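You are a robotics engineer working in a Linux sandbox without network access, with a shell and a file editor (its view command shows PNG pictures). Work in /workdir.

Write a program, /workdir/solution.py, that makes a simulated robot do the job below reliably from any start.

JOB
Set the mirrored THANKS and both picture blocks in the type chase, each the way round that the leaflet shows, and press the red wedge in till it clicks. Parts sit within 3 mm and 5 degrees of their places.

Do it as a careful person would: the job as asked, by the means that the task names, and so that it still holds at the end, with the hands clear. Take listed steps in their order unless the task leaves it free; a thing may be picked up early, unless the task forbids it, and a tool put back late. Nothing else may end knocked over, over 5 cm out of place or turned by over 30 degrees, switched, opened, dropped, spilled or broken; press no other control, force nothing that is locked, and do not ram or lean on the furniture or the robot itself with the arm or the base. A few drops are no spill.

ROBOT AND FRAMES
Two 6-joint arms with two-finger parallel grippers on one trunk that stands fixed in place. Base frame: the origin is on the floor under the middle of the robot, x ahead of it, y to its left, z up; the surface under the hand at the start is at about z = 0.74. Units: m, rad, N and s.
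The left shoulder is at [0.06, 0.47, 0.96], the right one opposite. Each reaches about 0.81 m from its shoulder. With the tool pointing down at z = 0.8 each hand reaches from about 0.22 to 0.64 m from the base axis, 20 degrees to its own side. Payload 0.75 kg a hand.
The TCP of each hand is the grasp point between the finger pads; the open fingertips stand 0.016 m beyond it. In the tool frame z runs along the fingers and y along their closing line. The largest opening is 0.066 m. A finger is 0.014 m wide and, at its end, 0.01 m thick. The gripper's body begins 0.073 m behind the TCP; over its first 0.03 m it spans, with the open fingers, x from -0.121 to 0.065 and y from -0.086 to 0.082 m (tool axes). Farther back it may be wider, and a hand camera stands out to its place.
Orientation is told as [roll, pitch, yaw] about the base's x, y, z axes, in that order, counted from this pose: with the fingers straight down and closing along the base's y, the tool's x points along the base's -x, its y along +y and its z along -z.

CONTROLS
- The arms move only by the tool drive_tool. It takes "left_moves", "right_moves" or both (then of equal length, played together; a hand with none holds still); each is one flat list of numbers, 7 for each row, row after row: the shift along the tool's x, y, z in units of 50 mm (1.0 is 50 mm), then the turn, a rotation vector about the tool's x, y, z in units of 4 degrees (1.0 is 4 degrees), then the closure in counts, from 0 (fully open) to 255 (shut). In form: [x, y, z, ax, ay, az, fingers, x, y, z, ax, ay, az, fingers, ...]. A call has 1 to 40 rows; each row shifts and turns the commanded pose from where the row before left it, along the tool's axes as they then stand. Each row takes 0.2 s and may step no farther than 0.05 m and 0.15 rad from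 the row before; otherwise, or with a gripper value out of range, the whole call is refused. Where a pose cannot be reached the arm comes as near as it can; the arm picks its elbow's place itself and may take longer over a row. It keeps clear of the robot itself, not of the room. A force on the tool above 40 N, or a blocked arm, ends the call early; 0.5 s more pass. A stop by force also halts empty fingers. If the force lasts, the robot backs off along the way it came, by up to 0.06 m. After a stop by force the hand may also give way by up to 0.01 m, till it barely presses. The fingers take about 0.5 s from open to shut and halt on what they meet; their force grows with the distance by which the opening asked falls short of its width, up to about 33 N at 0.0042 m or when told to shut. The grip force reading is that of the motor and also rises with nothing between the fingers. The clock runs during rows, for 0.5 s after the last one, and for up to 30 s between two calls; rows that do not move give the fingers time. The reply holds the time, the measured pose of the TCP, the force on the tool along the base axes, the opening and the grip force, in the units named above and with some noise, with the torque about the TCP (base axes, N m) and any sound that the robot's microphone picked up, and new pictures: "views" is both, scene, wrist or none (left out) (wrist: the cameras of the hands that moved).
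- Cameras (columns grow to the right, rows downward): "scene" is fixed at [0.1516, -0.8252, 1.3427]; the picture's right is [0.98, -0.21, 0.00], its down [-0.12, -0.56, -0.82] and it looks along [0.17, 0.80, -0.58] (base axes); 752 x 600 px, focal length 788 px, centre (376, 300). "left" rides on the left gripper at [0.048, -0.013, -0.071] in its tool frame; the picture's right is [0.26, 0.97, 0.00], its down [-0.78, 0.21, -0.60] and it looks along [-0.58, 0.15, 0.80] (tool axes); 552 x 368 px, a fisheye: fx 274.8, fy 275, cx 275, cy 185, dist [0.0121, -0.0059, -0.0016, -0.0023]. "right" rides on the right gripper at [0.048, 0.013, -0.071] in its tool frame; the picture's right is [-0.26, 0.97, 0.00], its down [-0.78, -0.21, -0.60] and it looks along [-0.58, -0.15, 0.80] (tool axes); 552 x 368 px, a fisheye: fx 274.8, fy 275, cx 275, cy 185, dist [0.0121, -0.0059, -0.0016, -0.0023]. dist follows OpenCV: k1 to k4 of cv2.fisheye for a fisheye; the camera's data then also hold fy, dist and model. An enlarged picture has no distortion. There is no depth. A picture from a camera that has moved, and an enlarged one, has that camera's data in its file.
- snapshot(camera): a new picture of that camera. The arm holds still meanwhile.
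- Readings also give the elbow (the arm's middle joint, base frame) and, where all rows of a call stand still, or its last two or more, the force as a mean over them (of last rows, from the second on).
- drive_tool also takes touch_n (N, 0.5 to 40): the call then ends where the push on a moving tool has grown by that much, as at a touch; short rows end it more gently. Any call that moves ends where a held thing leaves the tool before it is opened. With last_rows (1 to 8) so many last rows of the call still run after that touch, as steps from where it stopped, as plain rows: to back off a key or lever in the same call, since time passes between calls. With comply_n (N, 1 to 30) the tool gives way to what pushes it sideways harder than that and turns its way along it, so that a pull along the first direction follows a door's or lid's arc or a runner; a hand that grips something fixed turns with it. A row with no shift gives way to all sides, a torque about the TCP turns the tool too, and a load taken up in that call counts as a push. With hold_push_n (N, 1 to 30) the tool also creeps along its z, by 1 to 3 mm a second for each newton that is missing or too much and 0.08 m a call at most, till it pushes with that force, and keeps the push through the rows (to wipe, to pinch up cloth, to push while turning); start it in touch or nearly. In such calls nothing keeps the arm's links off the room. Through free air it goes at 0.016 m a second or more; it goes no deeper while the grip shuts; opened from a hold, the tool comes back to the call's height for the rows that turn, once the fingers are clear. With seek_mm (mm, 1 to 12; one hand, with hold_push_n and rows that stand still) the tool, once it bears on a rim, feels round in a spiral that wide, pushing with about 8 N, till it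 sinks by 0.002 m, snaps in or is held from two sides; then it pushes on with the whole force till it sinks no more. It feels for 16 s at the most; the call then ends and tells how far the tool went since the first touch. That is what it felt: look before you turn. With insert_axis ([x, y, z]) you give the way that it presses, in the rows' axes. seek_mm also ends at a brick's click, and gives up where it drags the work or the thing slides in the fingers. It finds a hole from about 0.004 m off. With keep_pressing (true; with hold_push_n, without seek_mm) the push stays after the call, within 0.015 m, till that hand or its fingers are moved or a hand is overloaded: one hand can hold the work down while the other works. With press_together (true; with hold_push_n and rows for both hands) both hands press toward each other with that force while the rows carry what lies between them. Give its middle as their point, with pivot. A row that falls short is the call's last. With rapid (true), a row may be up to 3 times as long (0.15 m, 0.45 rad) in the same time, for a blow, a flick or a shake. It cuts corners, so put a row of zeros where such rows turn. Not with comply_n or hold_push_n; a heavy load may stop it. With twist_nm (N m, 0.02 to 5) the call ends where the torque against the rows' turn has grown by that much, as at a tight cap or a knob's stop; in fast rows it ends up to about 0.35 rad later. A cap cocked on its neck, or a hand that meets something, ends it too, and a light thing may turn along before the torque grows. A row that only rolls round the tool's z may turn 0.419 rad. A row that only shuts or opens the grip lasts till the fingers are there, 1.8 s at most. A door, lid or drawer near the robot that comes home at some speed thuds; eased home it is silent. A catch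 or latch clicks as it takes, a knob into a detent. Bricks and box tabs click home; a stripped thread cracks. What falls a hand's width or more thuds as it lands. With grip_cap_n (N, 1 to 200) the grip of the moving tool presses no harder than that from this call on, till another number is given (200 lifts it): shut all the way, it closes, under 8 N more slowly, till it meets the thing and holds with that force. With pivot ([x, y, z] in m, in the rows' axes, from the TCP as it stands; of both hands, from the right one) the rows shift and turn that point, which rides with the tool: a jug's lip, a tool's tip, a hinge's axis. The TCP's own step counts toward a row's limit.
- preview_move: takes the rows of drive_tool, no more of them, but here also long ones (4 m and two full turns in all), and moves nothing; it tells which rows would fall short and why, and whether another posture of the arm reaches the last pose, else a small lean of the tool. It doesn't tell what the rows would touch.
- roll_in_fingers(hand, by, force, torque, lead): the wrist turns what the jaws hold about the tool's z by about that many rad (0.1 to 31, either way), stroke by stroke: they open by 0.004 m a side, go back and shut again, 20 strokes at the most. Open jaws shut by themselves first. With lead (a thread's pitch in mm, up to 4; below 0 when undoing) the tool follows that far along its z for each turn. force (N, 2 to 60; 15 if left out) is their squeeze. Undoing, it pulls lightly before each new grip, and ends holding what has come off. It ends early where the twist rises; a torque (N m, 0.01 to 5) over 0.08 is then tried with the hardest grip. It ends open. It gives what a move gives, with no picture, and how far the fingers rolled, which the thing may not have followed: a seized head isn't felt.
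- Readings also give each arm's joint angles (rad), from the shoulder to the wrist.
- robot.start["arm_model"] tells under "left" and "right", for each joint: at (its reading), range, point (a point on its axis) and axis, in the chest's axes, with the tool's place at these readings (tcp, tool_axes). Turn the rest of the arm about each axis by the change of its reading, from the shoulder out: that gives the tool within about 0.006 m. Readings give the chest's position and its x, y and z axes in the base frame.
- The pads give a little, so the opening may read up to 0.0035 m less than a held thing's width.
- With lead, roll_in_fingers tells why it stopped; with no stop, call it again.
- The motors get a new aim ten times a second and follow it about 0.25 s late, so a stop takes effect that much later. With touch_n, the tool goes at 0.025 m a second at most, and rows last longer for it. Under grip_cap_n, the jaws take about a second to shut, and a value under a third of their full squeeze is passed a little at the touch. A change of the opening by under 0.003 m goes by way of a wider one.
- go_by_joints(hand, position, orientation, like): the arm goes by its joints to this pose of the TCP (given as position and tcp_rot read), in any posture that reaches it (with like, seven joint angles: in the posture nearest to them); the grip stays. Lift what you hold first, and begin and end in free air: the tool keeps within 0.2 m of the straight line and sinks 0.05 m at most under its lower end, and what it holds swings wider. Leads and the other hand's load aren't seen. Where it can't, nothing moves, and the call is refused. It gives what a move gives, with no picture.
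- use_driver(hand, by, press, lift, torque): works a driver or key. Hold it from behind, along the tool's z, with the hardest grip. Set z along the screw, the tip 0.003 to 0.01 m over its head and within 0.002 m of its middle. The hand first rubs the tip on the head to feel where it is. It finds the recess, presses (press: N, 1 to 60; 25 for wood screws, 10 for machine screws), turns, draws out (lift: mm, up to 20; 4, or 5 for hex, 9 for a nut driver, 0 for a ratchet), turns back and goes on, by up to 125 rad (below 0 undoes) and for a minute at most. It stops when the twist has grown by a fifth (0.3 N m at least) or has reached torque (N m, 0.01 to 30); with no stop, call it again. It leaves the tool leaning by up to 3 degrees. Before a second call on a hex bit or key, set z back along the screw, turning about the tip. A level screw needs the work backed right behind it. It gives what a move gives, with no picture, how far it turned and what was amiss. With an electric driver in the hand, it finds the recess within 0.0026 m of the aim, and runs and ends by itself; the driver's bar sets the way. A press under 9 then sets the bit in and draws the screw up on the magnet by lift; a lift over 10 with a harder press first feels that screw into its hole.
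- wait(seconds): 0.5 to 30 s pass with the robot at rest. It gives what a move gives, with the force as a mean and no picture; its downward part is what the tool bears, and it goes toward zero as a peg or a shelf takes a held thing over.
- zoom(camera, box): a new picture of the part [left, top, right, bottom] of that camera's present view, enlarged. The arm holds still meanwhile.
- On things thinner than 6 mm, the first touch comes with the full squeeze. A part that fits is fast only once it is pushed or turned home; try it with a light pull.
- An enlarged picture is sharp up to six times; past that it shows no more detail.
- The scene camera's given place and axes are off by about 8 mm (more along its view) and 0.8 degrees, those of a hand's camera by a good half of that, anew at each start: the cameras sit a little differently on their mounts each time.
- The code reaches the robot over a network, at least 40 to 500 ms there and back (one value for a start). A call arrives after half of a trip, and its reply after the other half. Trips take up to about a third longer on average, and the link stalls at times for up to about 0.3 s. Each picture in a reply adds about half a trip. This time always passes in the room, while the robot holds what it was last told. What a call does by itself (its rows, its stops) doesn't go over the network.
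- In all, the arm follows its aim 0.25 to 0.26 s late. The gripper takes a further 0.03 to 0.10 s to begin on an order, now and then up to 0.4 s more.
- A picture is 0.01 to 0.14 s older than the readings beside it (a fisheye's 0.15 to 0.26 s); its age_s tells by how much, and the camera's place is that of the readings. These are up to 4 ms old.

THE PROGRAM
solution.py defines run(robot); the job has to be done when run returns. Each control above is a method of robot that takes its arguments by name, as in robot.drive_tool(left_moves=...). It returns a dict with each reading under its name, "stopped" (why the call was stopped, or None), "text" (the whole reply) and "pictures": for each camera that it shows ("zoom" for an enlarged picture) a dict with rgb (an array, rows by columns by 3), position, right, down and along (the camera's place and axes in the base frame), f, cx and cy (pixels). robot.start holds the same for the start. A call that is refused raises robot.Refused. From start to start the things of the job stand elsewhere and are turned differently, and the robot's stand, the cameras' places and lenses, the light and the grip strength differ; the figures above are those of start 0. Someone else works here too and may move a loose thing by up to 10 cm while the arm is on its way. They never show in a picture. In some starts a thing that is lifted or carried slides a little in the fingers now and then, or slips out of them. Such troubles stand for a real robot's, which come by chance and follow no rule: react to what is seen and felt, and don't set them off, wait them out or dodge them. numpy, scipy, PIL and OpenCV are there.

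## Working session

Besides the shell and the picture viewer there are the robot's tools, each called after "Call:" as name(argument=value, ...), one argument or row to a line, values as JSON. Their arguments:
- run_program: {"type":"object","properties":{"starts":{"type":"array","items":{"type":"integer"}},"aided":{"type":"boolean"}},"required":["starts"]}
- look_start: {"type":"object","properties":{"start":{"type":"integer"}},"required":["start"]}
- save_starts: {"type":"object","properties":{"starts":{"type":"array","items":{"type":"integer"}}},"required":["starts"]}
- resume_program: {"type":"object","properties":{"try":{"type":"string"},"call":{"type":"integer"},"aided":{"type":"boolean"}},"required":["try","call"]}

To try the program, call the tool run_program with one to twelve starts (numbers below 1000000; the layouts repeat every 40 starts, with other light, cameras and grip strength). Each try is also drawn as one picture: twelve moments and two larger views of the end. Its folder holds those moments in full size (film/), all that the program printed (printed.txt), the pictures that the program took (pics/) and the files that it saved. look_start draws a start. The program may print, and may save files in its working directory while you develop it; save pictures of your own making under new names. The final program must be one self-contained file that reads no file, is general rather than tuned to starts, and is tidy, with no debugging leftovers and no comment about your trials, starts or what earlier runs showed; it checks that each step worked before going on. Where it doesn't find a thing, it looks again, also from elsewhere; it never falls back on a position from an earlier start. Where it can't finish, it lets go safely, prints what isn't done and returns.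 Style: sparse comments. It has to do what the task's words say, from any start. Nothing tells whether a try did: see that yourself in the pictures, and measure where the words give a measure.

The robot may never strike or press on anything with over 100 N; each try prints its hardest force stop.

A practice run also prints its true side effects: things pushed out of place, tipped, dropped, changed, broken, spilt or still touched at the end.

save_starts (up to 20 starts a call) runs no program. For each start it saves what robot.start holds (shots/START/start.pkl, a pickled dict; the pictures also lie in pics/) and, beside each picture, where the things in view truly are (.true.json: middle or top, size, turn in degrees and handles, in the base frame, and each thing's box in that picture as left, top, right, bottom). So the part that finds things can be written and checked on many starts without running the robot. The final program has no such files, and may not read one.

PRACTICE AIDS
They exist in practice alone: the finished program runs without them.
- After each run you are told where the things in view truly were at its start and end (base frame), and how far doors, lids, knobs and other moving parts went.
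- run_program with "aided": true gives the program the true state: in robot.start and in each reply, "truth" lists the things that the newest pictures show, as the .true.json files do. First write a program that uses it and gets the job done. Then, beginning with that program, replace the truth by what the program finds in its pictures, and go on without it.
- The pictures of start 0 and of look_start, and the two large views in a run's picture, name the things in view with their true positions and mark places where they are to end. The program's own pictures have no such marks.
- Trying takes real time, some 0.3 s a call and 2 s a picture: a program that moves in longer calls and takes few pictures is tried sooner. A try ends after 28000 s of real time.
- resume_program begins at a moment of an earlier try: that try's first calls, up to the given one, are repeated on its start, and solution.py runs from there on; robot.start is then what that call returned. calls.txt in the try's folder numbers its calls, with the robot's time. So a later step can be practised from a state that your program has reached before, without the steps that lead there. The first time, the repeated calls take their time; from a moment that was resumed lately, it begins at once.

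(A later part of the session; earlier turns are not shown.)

```bash
cd /workdir; cat dev/src/c_* dev/src/d_*
```

```text
# ---------------------------------------------------------------- one arm

LOWEST = np.array([-3.0, -1.75, 0.45, -3.0, 0.25, -2.98])
HIGHEST = np.array([3.0, 1.19, 2.9, 3.0, 2.15, 2.98])
DEAD_BAND = np.array([5.5, 12.0, 5.8, 1.6, 1.4, 4.2]) / 1000
COMPLIANCE, WEIGHT = 3.6e-6, 10.3
TIPS_ON_TCP = shift(x=2.5)
ELBOW = (59.55, 300.0)
FOREARM, HAND = 300.0, 199.7


def reading(reply, hand):
    pose = shift(*np.multiply(reply[hand + '_position'], 1000))
    pose[:3, :3] = Rotation.from_euler('xyz', reply[hand + '_tcp_rot']).as_matrix()
    return pose @ DOWN


def told_camera(picture):
    pose = shift(*np.multiply(picture['position'], 1000))
    pose[:3, :3] = Rotation.from_matrix(np.transpose([picture[k] for k in ('right', 'down', 'along')])).as_matrix()
    return pose


def closure_for(opening):
    return float(np.clip(255 * (1 - opening / 66.1), 0, 255))


class Arm:
    """An arm with what has been learnt of its joints' offsets and of its camera's seat."""

    def __init__(self, robot, hand, sounds):
        self.robot, self.hand, self.sounds = robot, hand, sounds
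        self.side = 1 if hand == 'right' else -1
        self.shoulder = np.array([60.0, -470.0 * self.side, 960.0])
        self.lens = robot.start['pictures'][hand]
        self.told_mount = inv(reading(robot.start, hand)) @ told_camera(self.lens)
        self.mount = inv(TIPS_ON_TCP) @ self.told_mount
        self.errors, self.reading_bias = np.zeros(12), np.eye(4)
        self.aim, self.heading = None, np.zeros(6)
        self.closure, self.parked, self.adrift = 0.0, False, True
        self.load, self.held = None, None
        self.read(robot.start)

    def forward(self, q):
        s, q = self.side, np.moveaxis(q, -1, 0)
        return (shift(*self.shoulder) @ turn(z=s * q[0]) @ turn(y=q[1]) @ shift(ELBOW[0], 0, ELBOW[1])
                @ turn(y=q[2]) @ shift(z=FOREARM) @ turn(z=s * q[3]) @ turn(y=q[4]) @ turn(z=s * q[5])
                @ shift(z=HAND))

    def inverse(self, pose):
        x, y, z = np.moveaxis(apply(pose, (0, 0, -HAND)) - self.shoulder, -1, 0)
        upper, crook, s = np.hypot(*ELBOW), np.arctan2(*ELBOW), self.side
        bend = np.arccos(np.clip((x * x + y * y + z * z - upper ** 2 - FOREARM ** 2) / (2 * upper * FOREARM), -1, 1))
        swing = np.arctan2(y, x)
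        lift = np.arctan2(np.hypot(x, y), z) - np.arctan2(FOREARM * np.sin(bend), upper + FOREARM * np.cos(bend))
        rest = turn(y=-lift - bend) @ turn(z=-swing) @ pose
        return np.stack([s * swing, lift - crook, bend + crook, s * np.arctan2(rest[..., 1, 2], rest[..., 0, 2]),
                         np.arccos(np.clip(rest[..., 2, 2], -1, 1)),
                         s * np.arctan2(rest[..., 2, 1], -rest[..., 2, 0])], -1)

    def tool_at(self, q):
        return shift(*self.errors[9:]) @ self.forward(q + self.errors[:6]) @ TIPS_ON_TCP

    def camera_at(self, q):
        return self.tool_at(q) @ shift(z=TIP) @ turn(*self.errors[6:9]) @ shift(z=-TIP) @ self.mount

    def joints_for(self, tool):
        return self.inverse(shift(*-self.errors[9:]) @ tool @ inv(TIPS_ON_TCP)) - self.errors[:6]

    def margin(self, q):
        """How far the nearest joint is from the end of its useful range."""
        return np.minimum(q - LOWEST, HIGHEST - q).min(-1)

    def jacobian(self, q, point=(0, 0, 0)):
        places = apply(self.tool_at(q + 1e-5 * np.eye(7, 6)), point)
        return (places[:6] - places[6]).T / 1e-5

    @property
    def tool(self):
        return self.tool_at(self.q)

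    @property
    def part(self):
        return self.tool @ self.held

    @property
    def fingers(self):
        return {side: self.tool @ shift(y=side * self.opening / 2) for side in (1, -1)}

    def read(self, reply):
        self.q = self.inverse(reading(reply, self.hand) @ self.reading_bias)
        self.opening = reply[self.hand + '_grip_width'] * 1000
        self.force = np.array(reply[self.hand + '_force'])
        self.reply = reply

    def call(self, control, **arguments):
        try:
            reply = getattr(self.robot, control)(**arguments)
        except self.robot.Refused as refusal:
            self.adrift = True
            raise Trouble(f'{control} was refused: {refusal}')
        self.sounds += re.findall('snap|click|pop', str(reply.get('heard')))
        return reply

    def play(self, aims, closure=None, rest=1, **options):
        """Sends the commanded pose through these joint angles."""
        self.closure = self.closure if closure is None else closure
        rows, last = [], self.aim
        for aim in aims:
            whole = offset(inv(self.forward(last)) @ self.forward(aim))
            count = int(max(norm(whole[:3]) / 35, norm(whole[3:]) / 0.13, abs(aim - last).max() / 0.13)) + 1
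            for q in np.linspace(last, aim, count + 1)[1:]:
                step = offset(inv(self.forward(last)) @ self.forward(q))
                rows.append(([*step[:3] / 50, *step[3:] / (4 * DEG), self.closure], q))
                last = q
        rows += [([0] * 6 + [self.closure], last)] * rest
        for first in range(0, len(rows), 40):
            batch = rows[first:first + 40]
            moves = [float(value) for row, _ in batch for value in row]
            self.read(self.call('drive_tool', **{self.hand + '_moves': moves}, **options))
            self.aim = batch[-1][1]
            if self.reply['stopped']:
                self.aim, self.adrift = self.q + COMPLIANCE * WEIGHT * self.jacobian(self.q)[2], True
                return False
        return True

    def follow(self, path, push=0.0, **options):
        """Takes the joints along a path, allowing for their sag and friction, with a downward push in N."""
        aims, last = [], self.q
        for q in path:
            self.heading = np.clip(self.heading + (q - last) / 5e-4, -1, 1)
            aims.append(q + COMPLIANCE * (WEIGHT - push) * self.jacobian(q)[2] + self.heading * DEAD_BAND)
            last = q
        return self.play(aims, **options)

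    def relax(self):
        """Takes the strain off the joints, so that the hand doesn't spring aside when it lets go."""
        self.heading = np.zeros(6)
        self.follow([self.q], push=1.0)

    def line(self, goal, step=4.0):
        tool = self.tool
        count = int(norm(goal[:3, 3] - tool[:3, 3]) / step) + 1
        return self.joints_for(np.array([blend(tool, goal, (k + 1) / count) for k in range(count)]))

    def glide(self, start, end):
        """Joint angles that take the hand straight from one posture to another."""
        first, last = self.forward(start), self.forward(end)
        count = int(max(norm(last[:3, 3] - first[:3, 3]) / 25, abs(end - start).max() / 0.1)) + 1
        shares = np.linspace(0, 1, count + 1)[1:]
        poses = first + shares[:, None, None] * (last - first)
        poses[:, :3, 2] = unit(poses[:, :3, 2])
        path = self.inverse(poses)
        path[:, 5] = start[5] + shares * (end[5] - start[5])
        return path

    def take_over(self):
        """A short move by the joints, after which the commanded pose is known."""
        pose = shift(z=15) @ reading(self.reply, self.hand)
        self.read(self.call(
            'go_by_joints', hand=self.hand, position=(pose[:3, 3] / 1000).tolist(), like=self.reply[self.hand + '_joint angles'],
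            orientation=Rotation.from_matrix((pose @ DOWN)[:3, :3]).as_euler('xyz').tolist()))
        self.aim, self.adrift = self.inverse(pose), bool(self.reply['stopped'])

    def open_to(self, opening, **options):
        return self.play([], closure=closure_for(opening), rest=3, **options)

    def zoom_on(self, point, half):
        """An enlarged picture that reaches this far to each side of a point."""
        return self.zoom(point + box(-half, half, -half, half, 0, 0) @ self.camera_at(self.q)[:3, :3].T)

    def zoom(self, points):
        """An enlarged picture that covers these points as far as the camera sees them."""
        local = apply(inv(self.camera_at(self.q)), points)
        angle = np.arctan2(norm(local[:, :2], axis=1), local[:, 2])
        radius = angle * np.polyval([*self.lens['dist'][::-1], 1], angle ** 2) * self.lens['f']
        pixels = unit(local[:, :2]) * radius[:, None] + (self.lens['cx'], self.lens['cy'])
        size = np.array(self.lens['rgb'].shape[1::-1])
        low, high = np.clip(pixels.min(0), 0, size), np.clip(pixels.max(0), 0, size)
        extent = np.clip(0.92 * (high - low), 92, size)
        low = np.clip((low + high - extent) / 2, 0, size - extent)
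        picture = self.call('zoom', camera=self.hand, box=[int(v) for v in (*low, *(low + extent))])['pictures']['zoom']
        pose = told_camera(picture) @ inv(self.told_mount)
        self.reading_bias = blend(self.reading_bias, inv(reading(self.reply, self.hand)) @ pose, 0.1)
        self.q = self.inverse(pose)
        return View(picture, self.camera_at(self.q), self, self.q)

    def fingertips(self):
        """Where the open fingers show, against where the camera's seat has them."""
        view = self.zoom(apply(self.tool, box(-12, 14, -45, 45, 5, TIP + 4)))
        view.camera = self.mount
        ray = unit((0, 0, TIP) - view.eye)
        return max((view.fit('tips', shift(*ray * depth), (8, 8, 8, 0.01, 0.01, 0.01), reach=10, anchor=np.eye(4))
                    for depth in range(-18, 19, 3)), key=lambda fit: fit.score)


def calibrate(sightings, chase):
    """Fits the arms' errors, and the chase's pose, to (arm, joints, chase as its camera saw it)."""
    arms = list(dict.fromkeys(arm for arm, _, _ in sightings))
    doubt = np.array([0.01, 0.01, 0.015, 0.04, 0.04, 0.05, 0.008, 0.008, 0.008, 3, 3, 3])

    def misses(values):
        pose, found = flat(*values[:3]), []
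        for arm, errors in zip(arms, values[4:].reshape(-1, 12)):
            arm.errors = errors + np.r_[np.zeros(11), values[3]]
            found.append(errors / doubt)
        for arm, q, seen in sightings:
            miss = offset(inv(pose) @ arm.camera_at(q) @ seen) / (0.6, 0.6, 0.8, 0.003, 0.003, 0.002)
            found.append(miss / (1 + miss @ miss / 25) ** 0.4)
        return np.concatenate(found + [values[3:4] / 20])

    start = np.r_[chase[:2, 3], yaw_of(chase), 0, np.zeros(12 * len(arms))]
    values = least_squares(misses, start, x_scale=np.r_[10, 10, 0.03, 5, np.tile(doubt, len(arms))]).x
    misses(values)
    return flat(*values[:3])


# ---------------------------------------------------------------- the room

CELL, TALLEST, LEAFLET_LEAN = 5.0, 270.0, 22 * DEG
CELLS = grid(np.arange(100, 900, CELL), np.arange(-750, 750, CELL), TABLE_Z)
# Balls (x, y, z, radius) in the tool's frame that cover the fingers, then the hand and its cameras.
FINGER_BALLS = np.array([(0, 24, 8, 8), (0, -24, 8, 8), (-3, 32, -20, 17), (-3, -32, -20, 17)], float)
HAND_BALLS = np.array([(x, side * y, z, radius) for side in (1, -1) for x, y, z, radius in (
    (-5, 42, -54, 22), (-12, 72, -84, 15), (12, 72, -84, 15), (0, 38, -88, 28), (52, 13, -76, 15),
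    (-96, 8, -112, 28))] + [(-55, 0, -122, 18), (0, 0, -120, 40), (0, 0, -165, 42), (0, 0, -200, 50)], float)


def look_up(table, points):
    places = np.moveaxis((points - CELLS[0, 0]) / CELL, -1, 0)[:table.ndim]
    return map_coordinates(table, places.reshape(table.ndim, -1), order=1, mode='nearest').reshape(places.shape[1:])


def distance_to(things, points):
    """How far points are from the nearest of these things, each taken as a box; below 0 inside."""
    least = np.full(points.shape[:-1], 500.0)
    for name, pose in things.items():
        low, high = SHAPES[name].bounds
        beyond = abs(apply(inv(pose), points) - (low + high) / 2) - (high - low) / 2
        least = np.minimum(least, norm(np.maximum(beyond, 0), axis=-1) + np.minimum(beyond.max(-1), 0))
    return least


def footprint(name, poses):
    """Points all over the ground that an upright thing covers, at half the chase's height."""
    low, high = SHAPES[name].bounds
    xs, ys = (np.linspace(a, b, int((b - a) / 7) + 2) for a, b in zip(low[:2], high[:2]))
    return apply(poses, grid(xs, ys, CHASE_SIZE[2] / 2).reshape(-1, 3))


def gap(name, poses, things):
    return distance_to(things, footprint(name, poses)).min(-1)


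def opened(mask, radius):
    """The part of a mask that discs of this radius can fill."""
    return mask & (distance_transform_edt(distance_transform_edt(mask) <= radius) <= radius + 0.5)


def spots(views, known):
    """Middle and radius of each small unknown thing on the table, also where it is close to a large one."""
    layout = shift(*CELLS[0, 0]) @ shift(z=14), CELL / 2, np.multiply(CELLS.shape[:2], 2)
    free = np.sum([view.warp(view.blue() | view.silhouettes(known, 3), *layout) for view in views], axis=0)
    seen = np.sum([view.warp(np.ones(view.rgb.shape[:2], np.uint8), *layout) for view in views], axis=0)
    other = free <= 0.35 * seen
    count, labels = cv2.connectedComponents(opened(other & ~opened(other, 12), 1.5).astype(np.uint8))
    for label in range(1, count):
        points = np.argwhere((labels == label) & (seen > 0)) * CELL / 2 + CELLS[0, 0, :2]
        if len(points) > 30:
            centre, radius = cv2.minEnclosingCircle(points.astype(np.float32))
            if radius < 80 and abs(centre[1]) < 560:
                yield np.array(centre), radius


def leaflet_feet(table):
    """Middle, normal and length of the long straight edges at which the leaning leaflets end the free table."""
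    ends = CELLS[:-8][table[:-8] & ~np.any([table[k:len(table) - 8 + k] for k in range(1, 9)], axis=0)][:, :2]
    ends = ends[np.argsort(ends[:, 1])]
    ends = ends[ends[:, 0] < ends[:, 0].max() - 60]
    while len(ends):
        runs = []
        for angle in np.arange(-30, 30) * DEG:
            outward = np.array([np.cos(angle), np.sin(angle)])
            for level in np.unique((ends @ outward / 3).round()) * 3:
                near = np.flatnonzero(abs(ends @ outward - level) < 6)
                run = max(np.split(near, np.flatnonzero(np.diff(ends[near, 1]) > 45) + 1), key=len)
                runs.append((len(run) - np.std(ends[run] @ outward), run, outward))
        _, run, outward = max(runs, key=lambda entry: entry[0])
        if len(run) * CELL < 200:
            return
        middle = (ends[run[0]] + ends[run[-1]]) / 2
        yield middle + outward * np.mean((ends[run] - middle) @ outward), outward, 2 * norm(ends[run[0]] - middle)
        ends = np.delete(ends, run, axis=0)


class Room:
    """Where the table is free, and how high whatever else stands on it may be."""

    def __init__(self):
        self.set(np.full(CELLS.shape[:2], TALLEST), np.zeros(CELLS.shape[:2], bool))

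    def set(self, heights, table):
        self.heights, self.inland = heights, distance_transform_edt(table) * CELL
        taken = heights[..., None] > np.arange(0, TALLEST + 130, CELL)
        self.space = distance_transform_edt(~taken) * CELL - CELL / 2

    def carve(self, views, things):
        """Space is free wherever a camera saw the table, or a thing of the job, through it."""
        heights = np.full(CELLS.shape[:2], TALLEST)
        for view in views:
            free = view.blue() | view.silhouettes(things, 6)
            for z in np.arange(0, TALLEST, 10):
                seen = view.warp(free, shift(*CELLS[0, 0]) @ shift(z=z), CELL, heights.shape) > 0
                heights[seen] = np.minimum(heights[seen], z)
        table = heights == 0
        hull = cv2.convexHull(np.argwhere(table)[:, ::-1].astype(np.int32))
        depth = cv2.fillConvexPoly(np.zeros(table.shape, np.uint8), hull, 1).cumsum(0)
        heights[(depth <= 3) & (depth[-1] > 20)] = 0
        for foot, outward, span in leaflet_feet(table):
            behind = (CELLS[..., :2] - foot) @ outward
            within = (behind > 0) & (abs((CELLS[..., :2] - foot) @ (-outward[1], outward[0])) < span / 2 + CELL)
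            heights[within] = np.minimum(behind[within] / np.tan(LEAFLET_LEAN), TALLEST)
        self.set(heights, table)

    def clearance(self, tools):
        """The least distance from the hand to anything that isn't part of the job."""
        balls = np.r_[FINGER_BALLS, HAND_BALLS]
        centres = apply(tools, balls[:, :3])
        above = (centres[..., 2] - balls[:, 3] - TABLE_Z - GLYPH_Z)[..., len(FINGER_BALLS):]
        return np.minimum((look_up(self.space, centres) - balls[:, 3]).min(-1), above.min(-1))
```

```bash
cd /workdir; cat dev/src/e_* dev/src/f_*
```

```text
# ---------------------------------------------------------------- getting about and looking

SURVEY_Z = TABLE_Z + TALLEST + 60
SIDES = ((-0.45, 0.25), (-0.2, -0.5))


class Scout:
    """Both arms, with what their cameras have found of the room and of the job's things."""

    def __init__(self, robot):
        self.sounds = []
        self.arms = [Arm(robot, hand, self.sounds) for hand in ('right', 'left')]
        self.room, self.things, self.views = Room(), {}, []

    def route(self, arm, goal):
        """The shortest way to a posture that keeps clear; a load stays low and over the table."""
        ends, loaded = arm.tool_at(np.array([arm.q, goal])), bool(arm.load)
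        lowest = apply(arm.held, SHAPES[arm.load].corners) if loaded else box(-5, 5, -35, 35, TIP, TIP)
        need = min(25, *self.room.clearance(ends) - 3)
        floor = min(TABLE_Z + FLOOR_Z + GLYPH_Z + 8, apply(ends, lowest)[..., 2].min() - 1)
        ways = [[]]
        for share, back, lift in itertools.product((0.1, 0.5, 0.9), (0, 50, 100, 170), (0, 25, 70, 160, 300)):
            place = ends[0, :3, 3] + share * (ends[1, :3, 3] - ends[0, :3, 3]) + (-back, 0, lift)
            if not loaded or look_up(self.room.inland, place) > 30:
                via = arm.joints_for(shift(*np.minimum(place, (np.inf, np.inf, SURVEY_Z))) @ DOWN)
                ways.append([np.r_[via[:5], roll] for roll in (arm.q[5], goal[5])])
        raised = arm.joints_for(shift(z=np.maximum(SURVEY_Z - ends[:, 2, 3], 0)) @ ends)
        ways += [list(raised)] + [[arm.joints_for(shift(-back) @ end) for end in ends] for back in (50, 100) if not loaded]
        best = []
        for way in ways:
            stops = [arm.q, *way, goal]
            path = np.concatenate([arm.glide(*leg) for leg in zip(stops, stops[1:])])
            tools = arm.tool_at(path)
            short = np.maximum([need - self.room.clearance(tools).min(), floor - apply(tools, lowest)[..., 2].min(),
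                                500 * (0.02 - arm.margin(path[:-1]).min(initial=1))], 0).sum()
            best.append((30 * short + len(path) + loaded * tools[:, 2, 3].max() / 5, path))
            if not way and not short:
                break
        return min(best, key=lambda entry: entry[0])[1]

    def travel(self, arm, goal, **options):
        for other in self.arms:
            if other is not arm and not other.parked:
                self.park(other)
        arm.parked = False
        if arm.adrift:
            arm.take_over()
        if not arm.follow(self.route(arm, goal), rest=2, **options):
            raise Trouble(f'the {arm.hand} arm was stopped on its way: {arm.reply["stopped"]}')

    def park(self, arm):
        if arm.adrift:
            arm.take_over()
        arm.follow(self.route(arm, arm.joints_for(shift(260, -470 * arm.side, SURVEY_Z) @ DOWN)))
        arm.parked = True

    def viewpoint(self, arm, point, distance, side, yaw=None):
        """A posture that shows a point from about this side, in the part of the picture that the fingers leave free."""
        leans = np.arange(-0.75, 0.76, 0.15)
        yaws = np.arange(12) * 30 * DEG if yaw is None else yaw + np.array([-0.2, 0, 0.2])
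        x, y, z, more = np.reshape(np.meshgrid(leans, leans, yaws, np.arange(0, 280, 35)), (4, -1))
        tools = turn(x, y) @ turn(z=z) @ DOWN
        seen = apply(arm.mount, unit(np.array([0, -0.42, 1])) * (distance + more[:, None]))
        tools[:, :3, 3] = point - np.einsum('ijk,ik->ij', tools[:, :3, :3], seen)
        postures = arm.joints_for(tools)
        sight = apply(tools, arm.mount[:3, 3]) - point
        cost = norm(unit(sight)[:, :2] - side, axis=1) + more / 300 + 0.08 * norm(postures - arm.q, axis=1)
        cost[(arm.margin(postures) < 0.08) | (self.room.clearance(tools) < 30) | (tools[:, 2, 3] < TABLE_Z + 70)] = np.inf
        if self.views:
            cost += look_up(self.room.space, point + np.linspace(0.2, 1, 9)[:, None, None] * sight).min(0) < 1
        return cost.min(), postures[cost.argmin()]

    def look(self, arms, point, distance, half, side, yaw=None):
        """Takes the best placed of these arms to view a point of the table."""
        point = np.array([*point[:2], TABLE_Z + 10])
        choices = [(*self.viewpoint(arm, point, distance, side, yaw), arm) for arm in arms]
        cost, posture, arm = min(choices, key=lambda choice: choice[0] + 0.2 * choice[2].parked)
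        if cost == np.inf:
            return None
        self.travel(arm, posture)
        return arm.zoom_on(point, half)

    def scan(self, arm, xs=(380, 600), ys=(90, 290, 480), side=(-0.25, 0)):
        """Pictures of the arm's half of the table."""
        points = [(xs[0], y) for y in ys[::-1]] + [(xs[1], y) for y in ys]
        views = [self.look([arm], (x, -y * arm.side), 380, 190, (side[0], -side[1] * arm.side), 0.27 * arm.side)
                 for x, y in points]
        return [view for view in views if view]

    def seat_camera(self, arm):
        """Measures where the camera sits relative to the fingers, with the table behind them."""
        fits = []
        for x, y in ((250, 200), (250, 60), (330, 130), (330, 300)):
            self.travel(arm, arm.joints_for(shift(x, -y * arm.side, SURVEY_Z - 20) @ DOWN))
            fits.append(arm.fingertips())
            if fits[-1].score > 0.72:
                break
        best = max(fits, key=lambda fit: fit.score)
        if best.score < 0.45:
            raise Trouble(f'the {arm.hand} camera does not make out its fingers')
        arm.mount = inv(best.pose) @ arm.mount

    def find_chase(self, views):
        found = []
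        for view in sorted(views, key=lambda view: abs(view.middle[1])):
            found += view.identify(['chase'], view.middle, 170)[:1]
            if found and found[-1][0] > 0.6:
                break
        quality, _, pose = max(found, key=lambda entry: entry[0], default=(0, None, None))
        if quality < 0.3:
            raise Trouble('the chase is not in sight')
        return levelled(pose)

    def learn_arms(self, chase):
        """Views the chase from several sides with each hand, and so learns how the arms' readings err."""
        views, sightings = [], []
        for arm in self.arms:
            for yaw, x, y in ((-0.5, -0.1, -0.4), (0.2, -0.35, 0.3), (0.8, 0.1, -0.1), (1.4, -0.5, -0.1),
                              (2.2, -0.3, -0.45), (2.8, -0.2, 0.1)):
                view = self.look([arm], chase[:2, 3], 330, 135, (x, y * arm.side), yaw * arm.side)
                found = view.identify(['chase'], chase[:2, 3], 80) if view else []
                if found and found[0][0] > 0.3:
                    views.append(view)
                    sightings.append((arm, view.q, inv(view.camera) @ view.fit('chase', found[0][2], LOOSE, reach=1.5).pose))
        if not sightings:
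            raise Trouble('the chase is not where it was seen')
        chase = calibrate(sightings, chase)
        for arm in self.arms:
            misses = [norm((inv(chase) @ arm.camera_at(q) @ seen)[:3, 3]) for one, q, seen in sightings if one is arm]
            if np.sum(np.less(misses, 3)) < 4:
                raise Trouble(f'the {arm.hand} views of the chase do not agree')
        self.things['chase'] = chase
        return views

    @property
    def missing(self):
        return [name for name in SIZES if name not in self.things]

    def read_spot(self, views, centre, radius):
        """What the missing parts' looks make of a spot, from as many of the views as that takes."""
        found = []
        for view in filter(None, views):
            found += view.identify([name for name in self.missing if SIZES[name][0] < 3 * radius],
                                   centre, max(8, radius - 12))
            if max([quality for quality, _, _ in found], default=0) > 0.55:
                break
        return found

    def take_in(self, found):
        for quality, name, pose in sorted(found, key=lambda entry: -entry[0]):
            if quality > 0.3 and name in self.missing and gap(name, levelled(pose), self.things) > -3:
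                self.things[name] = levelled(pose)

    def find_parts(self, views):
        """Finds the missing parts in these views, then looks more closely at spots that are left over."""
        places, found = list(spots(views, self.things)), []
        for centre, radius in places:
            point = np.r_[centre, TABLE_Z]
            showing = [view for view in views if view.inside(view.pixels(point + box(-15, 15, -15, 15, 0, 20))).all()]
            showing.sort(key=lambda view: abs(unit(view.eye - point)[2] - 0.87))
            found.append(self.read_spot(showing[:3], centre, radius))
        self.take_in(sum(found, []))
        promise = [max([quality for quality, _, _ in entries], default=0) for entries in found]
        for k in np.argsort(promise)[::-1][:14]:
            centre, radius = places[k]
            if self.missing and distance_to(self.things, np.r_[centre, TABLE_Z + 10]) > 3:
                closer = (self.look(self.arms, centre, 230, radius + 45, side) for side in SIDES)
                self.take_in(self.read_spot(closer, centre, radius))

    def survey(self):
        """Learns the arms, finds the things and maps the room."""
        for arm in self.arms:
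            self.park(arm)
        views = []
        for arm in self.arms:
            self.seat_camera(arm)
            views += self.scan(arm)
        views += self.learn_arms(self.find_chase(views))
        for view in views:
            view.camera = view.arm.camera_at(view.q)
        self.views = views
        self.room.carve(views, self.things)
        self.find_parts(views)
        self.room.carve(views, self.things)


# ---------------------------------------------------------------- planning

ORDER = [*LETTERS, 'fern', 'daisy', 'wedge']
HOVER, ALLOWANCE = 36.0, 11.0
TILTS = np.array([-45, -35, -25, -12, 0, 10, 18, 26, 33]) * DEG
SKEWS = np.array([0, -18, 18]) * DEG
RELAY_COST = 1.2

Grasp = namedtuple('Grasp', 'arm pose width quarter tilt')
Move = namedtuple('Move', 'cost name grasp skew to')


def pinch(x, y, z, quarter, tilt):
    """The tool's pose in a thing's frame, with the fingertips' lower corners at this point."""
    return shift(x, y, z + 5 * abs(np.sin(tilt))) @ turn(z=quarter * 90 * DEG) @ DOWN @ turn(y=tilt) @ shift(z=-TIP)


def seat(name):
    """Where a part belongs in the chase."""
    x0, x1, y0, y1 = POCKETS.get(name, POCKETS['row'])
    if name in POCKETS:
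        x = (x0 + x1) / 2
    elif name == 'wedge':
        x = x1 - SIZES[name][0] / 2 - 0.5
    else:
        x = x0 + sum(SIZES[letter][0] for letter in LETTERS[:LETTERS.index(name)]) + SIZES[name][0] / 2
    return shift(x, (y0 + y1) / 2, FLOOR_Z)


def ways_round(name):
    """The turns that leave a part looking the same."""
    return np.array([0, np.pi] if name in ('N', 'wedge') else [0])


def finger_points(opening):
    ends = np.array([finger_corners(side, opening) for side in (1, -1)]).reshape(2, 2, 4, 3)
    rings = np.concatenate([ends[:, 0] + (ends[:, 1] - ends[:, 0]) * s / 75 for s in (0, 6, 12, 18, 26, 36)])
    return np.concatenate([rings, (rings[:, :2] + rings[:, 2:]) / 2], axis=1).reshape(-1, 3)


class Planner(Scout):
    """Chooses hands and grasps, and where to set a part down when no one grasp will do."""

    def __init__(self, robot):
        super().__init__(robot)
        self.setbacks = Counter()

    def others(self, *names):
        return {name: pose for name, pose in self.things.items() if name not in names}

    def grasps(self, name):
        """The wedge is held off its middle, so that the fingers pass the last letter."""
        xs, z = ((3.0, 0, 6.5, 0), 13.0) if name == 'wedge' else ((0,) * 4, 11.5)
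        return [Grasp(arm, pinch(xs[quarter], 0, z, quarter, tilt), width, quarter, tilt)
                for quarter, width in enumerate(SIZES[name][1::-1] * 2) if width < 55
                for arm in self.arms for tilt in TILTS]

    def strain(self, grasps, poses):
        """How awkward each grasp is with the thing at each pose, for the joints and for the room."""
        costs = []
        for grasp in grasps:
            tools = shift(z=[[0], [HOVER]]) @ poses @ grasp.pose
            margin = grasp.arm.margin(grasp.arm.joints_for(tools)).min(0)
            clearance = np.full(len(poses), -np.inf)
            clearance[margin > 0.05] = self.room.clearance(tools[:, margin > 0.05]).min(0)
            cost = 0.6 * np.maximum(1.25 - margin / 0.2, 0) ** 2 + np.maximum(1 - clearance / 18, 0) ** 2
            costs.append(np.where(clearance > -10, cost + 0.4 * (grasp.tilt / 0.6 - 0.15) ** 2, np.inf))
        return np.array(costs)

    def pick_costs(self, name, grasps, poses):
        costs = self.strain(grasps, poses)
        for row, grasp in zip(costs, grasps):
            points = apply(poses @ grasp.pose, finger_points(grasp.width + ALLOWANCE))
            row += 2 * np.maximum(1 - distance_to(self.others(name), points).min(-1) / 4, 0) ** 2
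            row += self.setbacks[name, grasp.arm, grasp.quarter] * 0.4
        return costs

    def seat_costs(self, name, grasps, chases):
        costs = self.strain(grasps, chases @ seat(name))
        unfit = np.array([grasp.quarter % 2 == 1 or grasp.tilt < -15 * DEG for grasp in grasps])
        if name not in POCKETS:
            overhang = np.array([grasp.tilt * (grasp.quarter - 1) for grasp in grasps])
            costs += (2 if name == 'wedge' else 0.5) * np.maximum(overhang - 0.2, 0)[:, None]
        return np.where(unfit[:, None], np.inf, 1.5 * costs)

    def free_places(self, name, avoid):
        """Poses on the table with room round them for a part and the fingers."""
        cells = CELLS[::7, ::7].reshape(-1, 3)
        room = np.minimum(distance_to(avoid, cells + (0, 0, 8)), look_up(self.room.inland, cells))
        room = np.minimum(room, distance_to(self.others(name), cells + (0, 0, 8)))
        room -= norm(SIZES[name][:2]) / 2
        keep = (room > 10) & (abs(cells[:, 1]) < 330) & (cells[:, 0] < 600)
        poses = flat(cells[keep, :1], cells[keep, 1:2], np.arange(12) * 30 * DEG).reshape(-1, 4, 4)
        return poses, np.repeat(np.maximum(1 - room[keep] / 30, 0) + abs(cells[keep, 1]) / 2000, 12)

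    def plan(self, name, avoid=None):
        """The first move of the best way to a part's seat; with a place to avoid, a move out of that."""
        grasps = self.grasps(name)
        ways, skews = np.reshape(np.meshgrid(ways_round(name), SKEWS), (2, -1))
        picks = self.pick_costs(name, grasps, self.things[name] @ turn(z=ways + skews)) + (skews != 0) * 1.5
        skews, picks = (ways + skews)[picks.argmin(1)], picks.min(1)
        seats = self.seat_costs(name, grasps, (avoid or self.things)['chase'][None])[:, 0]
        best = (picks + seats).argmin()
        move = Move(np.inf if avoid else picks[best] + seats[best], name, grasps[best], skews[best], None)
        extra = RELAY_COST * (2 if name == 'wedge' else 1)
        places, crowding = self.free_places(name, avoid or {}) if move.cost > extra + seats.min() else ([], [])
        if len(places):
            costs, onward = self.strain(grasps, places), seats
            for _ in range(3):
                rest = (costs + onward[:, None]).min(0) + crowding + extra
                onward = np.minimum(seats, (costs + rest).min(1))
            totals = picks[:, None] + costs + rest + norm((places - self.things[name])[:, :2, 3], axis=1) / 2000
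            best, place = np.unravel_index(totals.argmin(), totals.shape)
            if totals.min() < move.cost:
                move = Move(totals.min(), name, grasps[best], skews[best], places[place])
        return move

    def plan_pull(self, names, home):
        """A move that brings the chase's empty seats within easy reach, and the parts in its way; or None."""
        chase = self.things['chase']
        steps = grid(np.arange(-132, 45, 11.0), np.arange(-132, 133, 11.0), 0).reshape(-1, 3)
        steps = steps[np.argsort(norm(steps, axis=1))]
        chases = shift(*steps.T) @ chase

        def trouble(poses):
            return sum(np.minimum(self.seat_costs(name, self.grasps(name), poses).min(0), 30) for name in names)

        staying = trouble(chases[:1])[0]
        if staying < 0.3 * len(names) + 1:
            return None, []
        bars = [(-20, (POCKETS['row'][2] - CHASE_SIZE[1] / 2) / 2, 16.5), (-10, 0, 20.8),
                (-10, (POCKETS['fern'][3] + CHASE_SIZE[1] / 2) / 2, 14.4)]
        grasps = [Grasp(arm, pinch(x, y, FLOOR_Z + 3, quarter, tilt), width, quarter, tilt) for x, y, width in bars
                  for arm in self.arms for quarter in (0, 2) for tilt in TILTS]
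        pulls = self.pick_costs('chase', grasps, chases[:1]) + self.strain(grasps, chases) / 3
        pulls += abs(np.cross([chase[:3, :3] @ apply(grasp.pose, (0, 0, TIP)) for grasp in grasps],
                              steps[:, None])[..., 2].T) / 3000
        astray = norm((chases - home)[:, :2, 3], axis=1)
        totals = trouble(chases) + pulls.min(0) / 2 + 1 + astray / 100 + 4 * (astray > 45)
        totals[look_up(self.room.inland, footprint('chase', chases)).min(-1) < 4] = np.inf
        swept = shift(*(steps.T[..., None] * (0.33, 0.66, 1))) @ chase
        blocking = {name: gap('chase', swept, {name: self.things[name]}).min(-1) < 4
                    for name in names if name in self.things}
        totals += RELAY_COST * sum(blocking.values())
        best = totals.argmin()
        if best == 0 or totals[best] > staying:
            return None, []
        move = Move(totals[best], 'chase', grasps[pulls[:, best].argmin()], 0.0, chases[best])
        return move, [name for name, blocks in blocking.items() if blocks[best]]
```

```bash
cd /workdir; cat dev/src/g_*
```

```text
# ---------------------------------------------------------------- the job

CARRY, RIM = 41.0, CHASE_SIZE[2] - FLOOR_Z
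CHASE_SLACK = (5, 5, 2, 0.004, 0.004, 0.03)


def surroundings(name, pose, margin):
    low, high = SHAPES[name].bounds
    return apply(pose, box(low[0] - margin, high[0] + margin, low[1] - margin, high[1] + margin, low[2], high[2]))


def misplacement(name, pose):
    """How a pose in the chase's frame differs from the part's place there."""
    return min((offset(inv(seat(name)) @ pose @ turn(z=way)) for way in ways_round(name)), key=lambda miss: norm(miss[3:]))


def in_place(name, pose):
    miss = misplacement(name, pose)
    return norm(miss[:2]) < 2.0 and miss[2] < (2.8 if name == 'wedge' else 2.2) and norm(miss[3:]) < 3.5 * DEG


class Job(Planner):
    """Moves the parts, checking each step with the hand's camera."""

    def __init__(self, robot):
        super().__init__(robot)
        self.seated, self.last_seen = {}, {}
        self.home, self.lost_chase, self.pull_due, self.presses = None, False, True, 0

    @property
    def clicked(self):
        return bool(self.sounds) and self.sounds[-1] != 'pop'

    def scene(self, arm):
        return {**self.things, **arm.fingers, **({arm.load: arm.part} if arm.load else {})}

    def go(self, arm, goal, step=4.0, **options):
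        if not arm.follow(arm.line(goal, step), **options):
            raise Trouble(f'the {arm.hand} hand was stopped: {arm.reply["stopped"]}')

    def refit(self, view, name, guess, slack, scene, steps, anchor=None):
        """Fits a thing where it is expected and, if that is poor, from these steps away."""
        anchor = guess if anchor is None else anchor
        fit = view.fit(name, guess, slack, scene, anchor=anchor)
        if fit.score < 0.6:
            fits = [view.fit(name, guess @ nudge(step), slack, scene, anchor=anchor) for step in steps]
            fit = max(fit, *fits, key=lambda fit: fit.score * min(fit.count, 80))
        return fit

    def put_chase(self, chase):
        self.things.update({name: chase @ pose for name, pose in self.seated.items()}, chase=chase)

    def see_chase(self, view):
        chase = self.things['chase']
        steps = [(x, y, 0, 0, 0, 0) for x in (-6, 0, 6) for y in (-6, 0, 6) if x or y]
        fit = self.refit(view, 'chase', chase, CHASE_SLACK, self.scene(view.arm), steps, levelled(chase))
        if fit.score < 0.35:
            self.lost_chase = True
            raise Trouble('the chase is not where it was')
        self.put_chase(fit.pose)

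    def see_load(self, view):
        """Measures how the part sits between the fingers."""
        arm = view.arm
        closing, across, along = arm.held[1, :3], arm.held[0, :3], arm.held[2, :3]
        slack = (*3 - 2 * abs(closing), *0.01 + 0.07 * abs(closing))
        steps = [(*x * across + z * along, *closing * angle)
                 for x, z, angle in itertools.product((-5, 0, 5), (0, 5), (-0.2, 0, 0.2))]
        fit = self.refit(view, arm.load, arm.part, slack, self.scene(arm), steps)
        if fit.score < 0.35:
            raise Trouble(f'the {arm.load} does not sit in the fingers as expected')
        arm.held = inv(arm.tool) @ fit.pose

    def see_part(self, arm, name):
        """Looks for a part under the hand."""
        pose, scene = self.things.pop(name), self.scene(arm)
        view = arm.zoom(surroundings(name, pose, 18))
        yaws = yaw_of(pose) + np.array([-8, 0, 8, 172, 180, 188]) * DEG
        found = view.identify([name], pose[:2, 3], 14, yaws, scene)
        if not found or found[0][0] < 0.25:
            raise Trouble(f'the {name} is not where it was')
        seen = found[0][2]
        self.things[name] = min(seen @ turn(z=ways_round(name)), key=lambda way: abs(yaw_of(inv(pose) @ way)))

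    def take_hold(self, move):
        """Grips a thing; tells False if the closer look calls for a new plan."""
        name, grasp, arm = move.name, move.grasp, move.grasp.arm
        planned = self.things[name]
        self.travel(arm, arm.joints_for(shift(z=HOVER) @ planned @ turn(z=move.skew) @ grasp.pose),
                    closure=closure_for(grasp.width + ALLOWANCE))
        if name == 'chase':
            self.see_chase(arm.zoom(surroundings(name, planned, 5)))
        else:
            self.see_part(arm, name)
        if abs(yaw_of(inv(planned) @ self.things[name])) > 0.2:
            return False
        pose = self.things[name] @ turn(z=move.skew)
        self.go(arm, shift(z=17) @ pose @ grasp.pose, 8)
        self.go(arm, pose @ grasp.pose)
        arm.open_to(0)
        arm.play([])
        if abs(arm.opening + 1 - grasp.width) > 2.5:
            self.setbacks[name, arm, grasp.quarter] += 1
            raise Trouble(f'the fingers did not close on the sides of the {name}')
        if name != 'chase':
            arm.load, arm.held = name, inv(grasp.pose)
            arm.held[[0, 2], 3] = (inv(arm.tool) @ pose)[[0, 2], 3]
            del self.things[name]
            self.go(arm, shift(z=TABLE_Z + CARRY - arm.part[2, 3]) @ arm.tool, 8)
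        return True

    def let_go(self, arm):
        if arm.load:
            self.things[arm.load], arm.load = arm.part, None
        arm.relax()
        above = shift(z=CARRY) @ arm.tool
        arm.open_to(arm.opening + 1 + ALLOWANCE)
        self.go(arm, above, 6, rest=2)

    def lower(self, arm, goal):
        """Feels the way down to a pose for the load, and tells where that stops relative to it."""
        places = [(inv(goal) @ arm.part)[:3, 3]]
        while places[-1][2] > 0 and (len(places) < 4 or places[-1][2] < places[-3][2] - 1):
            self.go(arm, goal @ shift(z=max(places[-1][2] - 3.5, -2)) @ inv(arm.held), 1.5)
            places.append((inv(goal) @ arm.part)[:3, 3])
        return np.mean(places[-2:], axis=0)

    def set_down(self, arm, pose):
        name = arm.load
        self.travel(arm, arm.joints_for(shift(z=CARRY) @ pose @ inv(arm.held)))
        self.see_load(arm.zoom(surroundings(name, arm.part, 8)))
        self.go(arm, shift(z=6) @ pose @ inv(arm.held))
        if self.lower(arm, shift(z=-3) @ pose)[2] > 11:
            raise Trouble(f'something is in the way of the {name}')
        self.let_go(arm)
        self.things[name] = levelled(self.things[name])

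    def pull(self, move):
        arm, step = move.grasp.arm, (move.to - self.things['chase'])[:2, 3]
        if self.take_hold(move):
            self.go(arm, shift(*step) @ arm.tool, 5)
            self.put_chase(shift(*step) @ self.things['chase'])
            self.let_go(arm)
            self.see_chase(arm.zoom(surroundings('chase', self.things['chase'], 5)))

    def insert(self, arm):
        """Lowers the load into its pocket; a letter goes in a little to the side and is slid home."""
        name = arm.load
        slid = name in LETTERS and [*LETTERS, 'wedge'][LETTERS.index(name) + 1] not in self.seated
        entry, bias = seat(name) @ shift(x=4 * slid), np.zeros(2)

        def hover(height):
            self.go(arm, self.things['chase'] @ entry @ shift(*bias, height) @ inv(arm.held), rest=2)
            view = arm.zoom(surroundings(name, arm.part, 32))
            self.see_load(view)
            self.see_chase(view)

        self.travel(arm, arm.joints_for(self.things['chase'] @ entry @ shift(z=CARRY - FLOOR_Z) @ inv(arm.held)))
        hover(CARRY - FLOOR_Z - 5)
        for _ in range(8):
            hover(RIM + 6)
            miss = self.lower(arm, self.things['chase'] @ entry @ shift(*bias))
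            if miss[2] < RIM - 3.5:
                break
            bias = np.clip(bias - 0.4 * (miss[:2] + bias), -1.5, 1.5)
        else:
            raise Trouble(f'the {name} does not go into its pocket')
        place = self.things['chase'] @ seat(name)
        if slid:
            for x in (1.5, -1, -2.5, -4):
                self.go(arm, place @ shift(x, 0, miss[2] + 1) @ inv(arm.held), 1)
                if (inv(place) @ arm.part)[0, 3] < 0.3:
                    break
        if name == 'wedge':
            self.press(arm)
        self.let_go(arm)
        view = arm.zoom(surroundings(name, self.things[name], 40))
        self.see_chase(view)
        self.check(view, name)

    def press(self, arm):
        """Pushes down ever harder till the wedge clicks."""
        for push in range(4, 28, 4):
            arm.follow([arm.q], push=push, rest=2)
            if self.clicked and push > 4:
                break

    def press_again(self):
        """Presses the wedge, which stands in its place, with the shut fingertips."""
        grasps = self.grasps('wedge')
        grasp = grasps[self.seat_costs('wedge', grasps, self.things['chase'][None]).argmin()]
        arm, top = grasp.arm, seat('wedge') @ shift(z=8) @ grasp.pose
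        self.travel(arm, arm.joints_for(shift(z=HOVER - 8) @ self.things['chase'] @ top), closure=closure_for(8))
        self.see_chase(arm.zoom(surroundings('wedge', self.things['wedge'], 60)))
        for height in (12, 6, 3, 0):
            self.go(arm, shift(z=height) @ self.things['chase'] @ top, 2)
        self.press(arm)
        self.presses += 1
        arm.relax()
        self.go(arm, shift(z=HOVER) @ arm.tool, 6)

    def check(self, view, name):
        """Looks whether a part sits in its place."""
        self.seated.pop(name, None)
        steps = [(x, 0, z, 0, 0, 0) for x in (-4, 0, 4) for z in (0, 5)]
        fit = self.refit(view, name, self.things[name], (4, 4, 2, 0.05, 0.05, 0.05), self.scene(view.arm), steps)
        self.things[name], pose = fit.pose, inv(self.things['chase']) @ fit.pose
        if fit.score < 0.35:
            del self.things[name]
            raise Trouble(f'the {name} is not where it was put')
        if not in_place(name, pose):
            raise Trouble(f'the {name} does not sit in its place')
        self.seated[name] = pose

    def inspect(self):
        """Looks over the chase and everything in it."""
        view = self.look(self.arms, self.things['chase'][:2, 3], 190, 100, (-0.35, 0))
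        self.see_chase(view)
        for name in list(self.seated):
            self.check(view, name)

    def carry_out(self, move):
        if move.cost == np.inf:
            self.pull_due = True
            raise Trouble(f'no hand can bring the {move.name} to its place')
        if self.take_hold(move):
            if move.to is None:
                self.insert(move.grasp.arm)
            else:
                self.set_down(move.grasp.arm, move.to)

    def put_aside(self, arm):
        """Sets the load down on the nearest free place."""
        self.go(arm, shift(z=max(TABLE_Z + CARRY - arm.part[2, 3], 0)) @ arm.tool, 6)
        places, crowding = self.free_places(arm.load, {})
        costs = self.strain([Grasp(arm, inv(arm.held), 30, 0, 0)], places)[0] + crowding
        costs += norm((places - arm.part)[:, :3, 3], axis=1) / 300 + np.random.rand(len(costs)) / 4
        self.set_down(arm, places[costs.argmin()])

    def free_hands(self):
        for arm in self.arms:
            if arm.load and arm.opening > 5:
                self.put_aside(arm)
            elif arm.load:
                self.last_seen[arm.load], arm.load = arm.part, None
            if arm.tool[2, 3] < TABLE_Z + HOVER + TIP:
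                self.let_go(arm)

    def seek(self):
        """Looks for lost things where they were last seen, and then all over the table."""
        if self.lost_chase:
            views = [self.look(self.arms, self.things['chase'][:2, 3], 380, 200, side) for side in SIDES]
            self.put_chase(self.find_chase([view for view in views if view]))
            self.lost_chase, self.pull_due = False, True
        for name in self.missing:
            if name in self.last_seen and name in self.missing:
                views = [self.look(self.arms, self.last_seen[name][:2, 3], 330, 160, side) for side in SIDES]
                self.find_parts([view for view in views if view])
        if self.missing:
            side = np.random.uniform((-0.6, -0.4), (0, 0.4))
            self.find_parts([view for arm in self.arms for view in self.scan(arm, side=side)])
        if self.missing:
            raise Trouble('not in sight: ' + ', '.join(self.missing))

    def step(self):
        """Does the next thing that is due; tells True when all is done."""
        self.free_hands()
        if not self.views:
            self.survey()
            self.home = self.things['chase']
        self.last_seen.update(self.things)
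        names = [name for name in ORDER if name not in self.seated]
        if self.missing or self.lost_chase:
            self.seek()
        elif names and self.pull_due:
            move, blocking = self.plan_pull(names, self.home)
            self.pull_due = bool(blocking)
            if blocking:
                self.carry_out(self.plan(blocking[0], {'chase': move.to}))
            elif move:
                self.pull(move)
        elif names:
            if names == ['wedge']:
                self.inspect()
            self.carry_out(self.plan(names[0]))
        elif not self.clicked and self.presses < 3:
            self.press_again()
        else:
            self.inspect()
            return True
        return False

    def work(self):
        troubles = 0
        for _ in range(150):
            try:
                if troubles == 25 or self.step():
                    break
            except Trouble as trouble:
                print(f'Trying again: {trouble}.')
                troubles += 1
        self.withdraw()
        undone = [f'the {name} is not in its place' for name in ORDER if name not in self.seated]
        undone += ['the wedge has not clicked'] * (not self.clicked)
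        print('Not done: ' + '; '.join(undone) + '.' if undone else 'The type is set and the wedge has clicked.')

    def withdraw(self):
        for _ in range(3):
            try:
                self.free_hands()
                for arm in self.arms:
                    self.park(arm)
                return
            except Trouble as trouble:
                print(f'Trying again: {trouble}.')


def run(robot):
    Job(robot).work()
```

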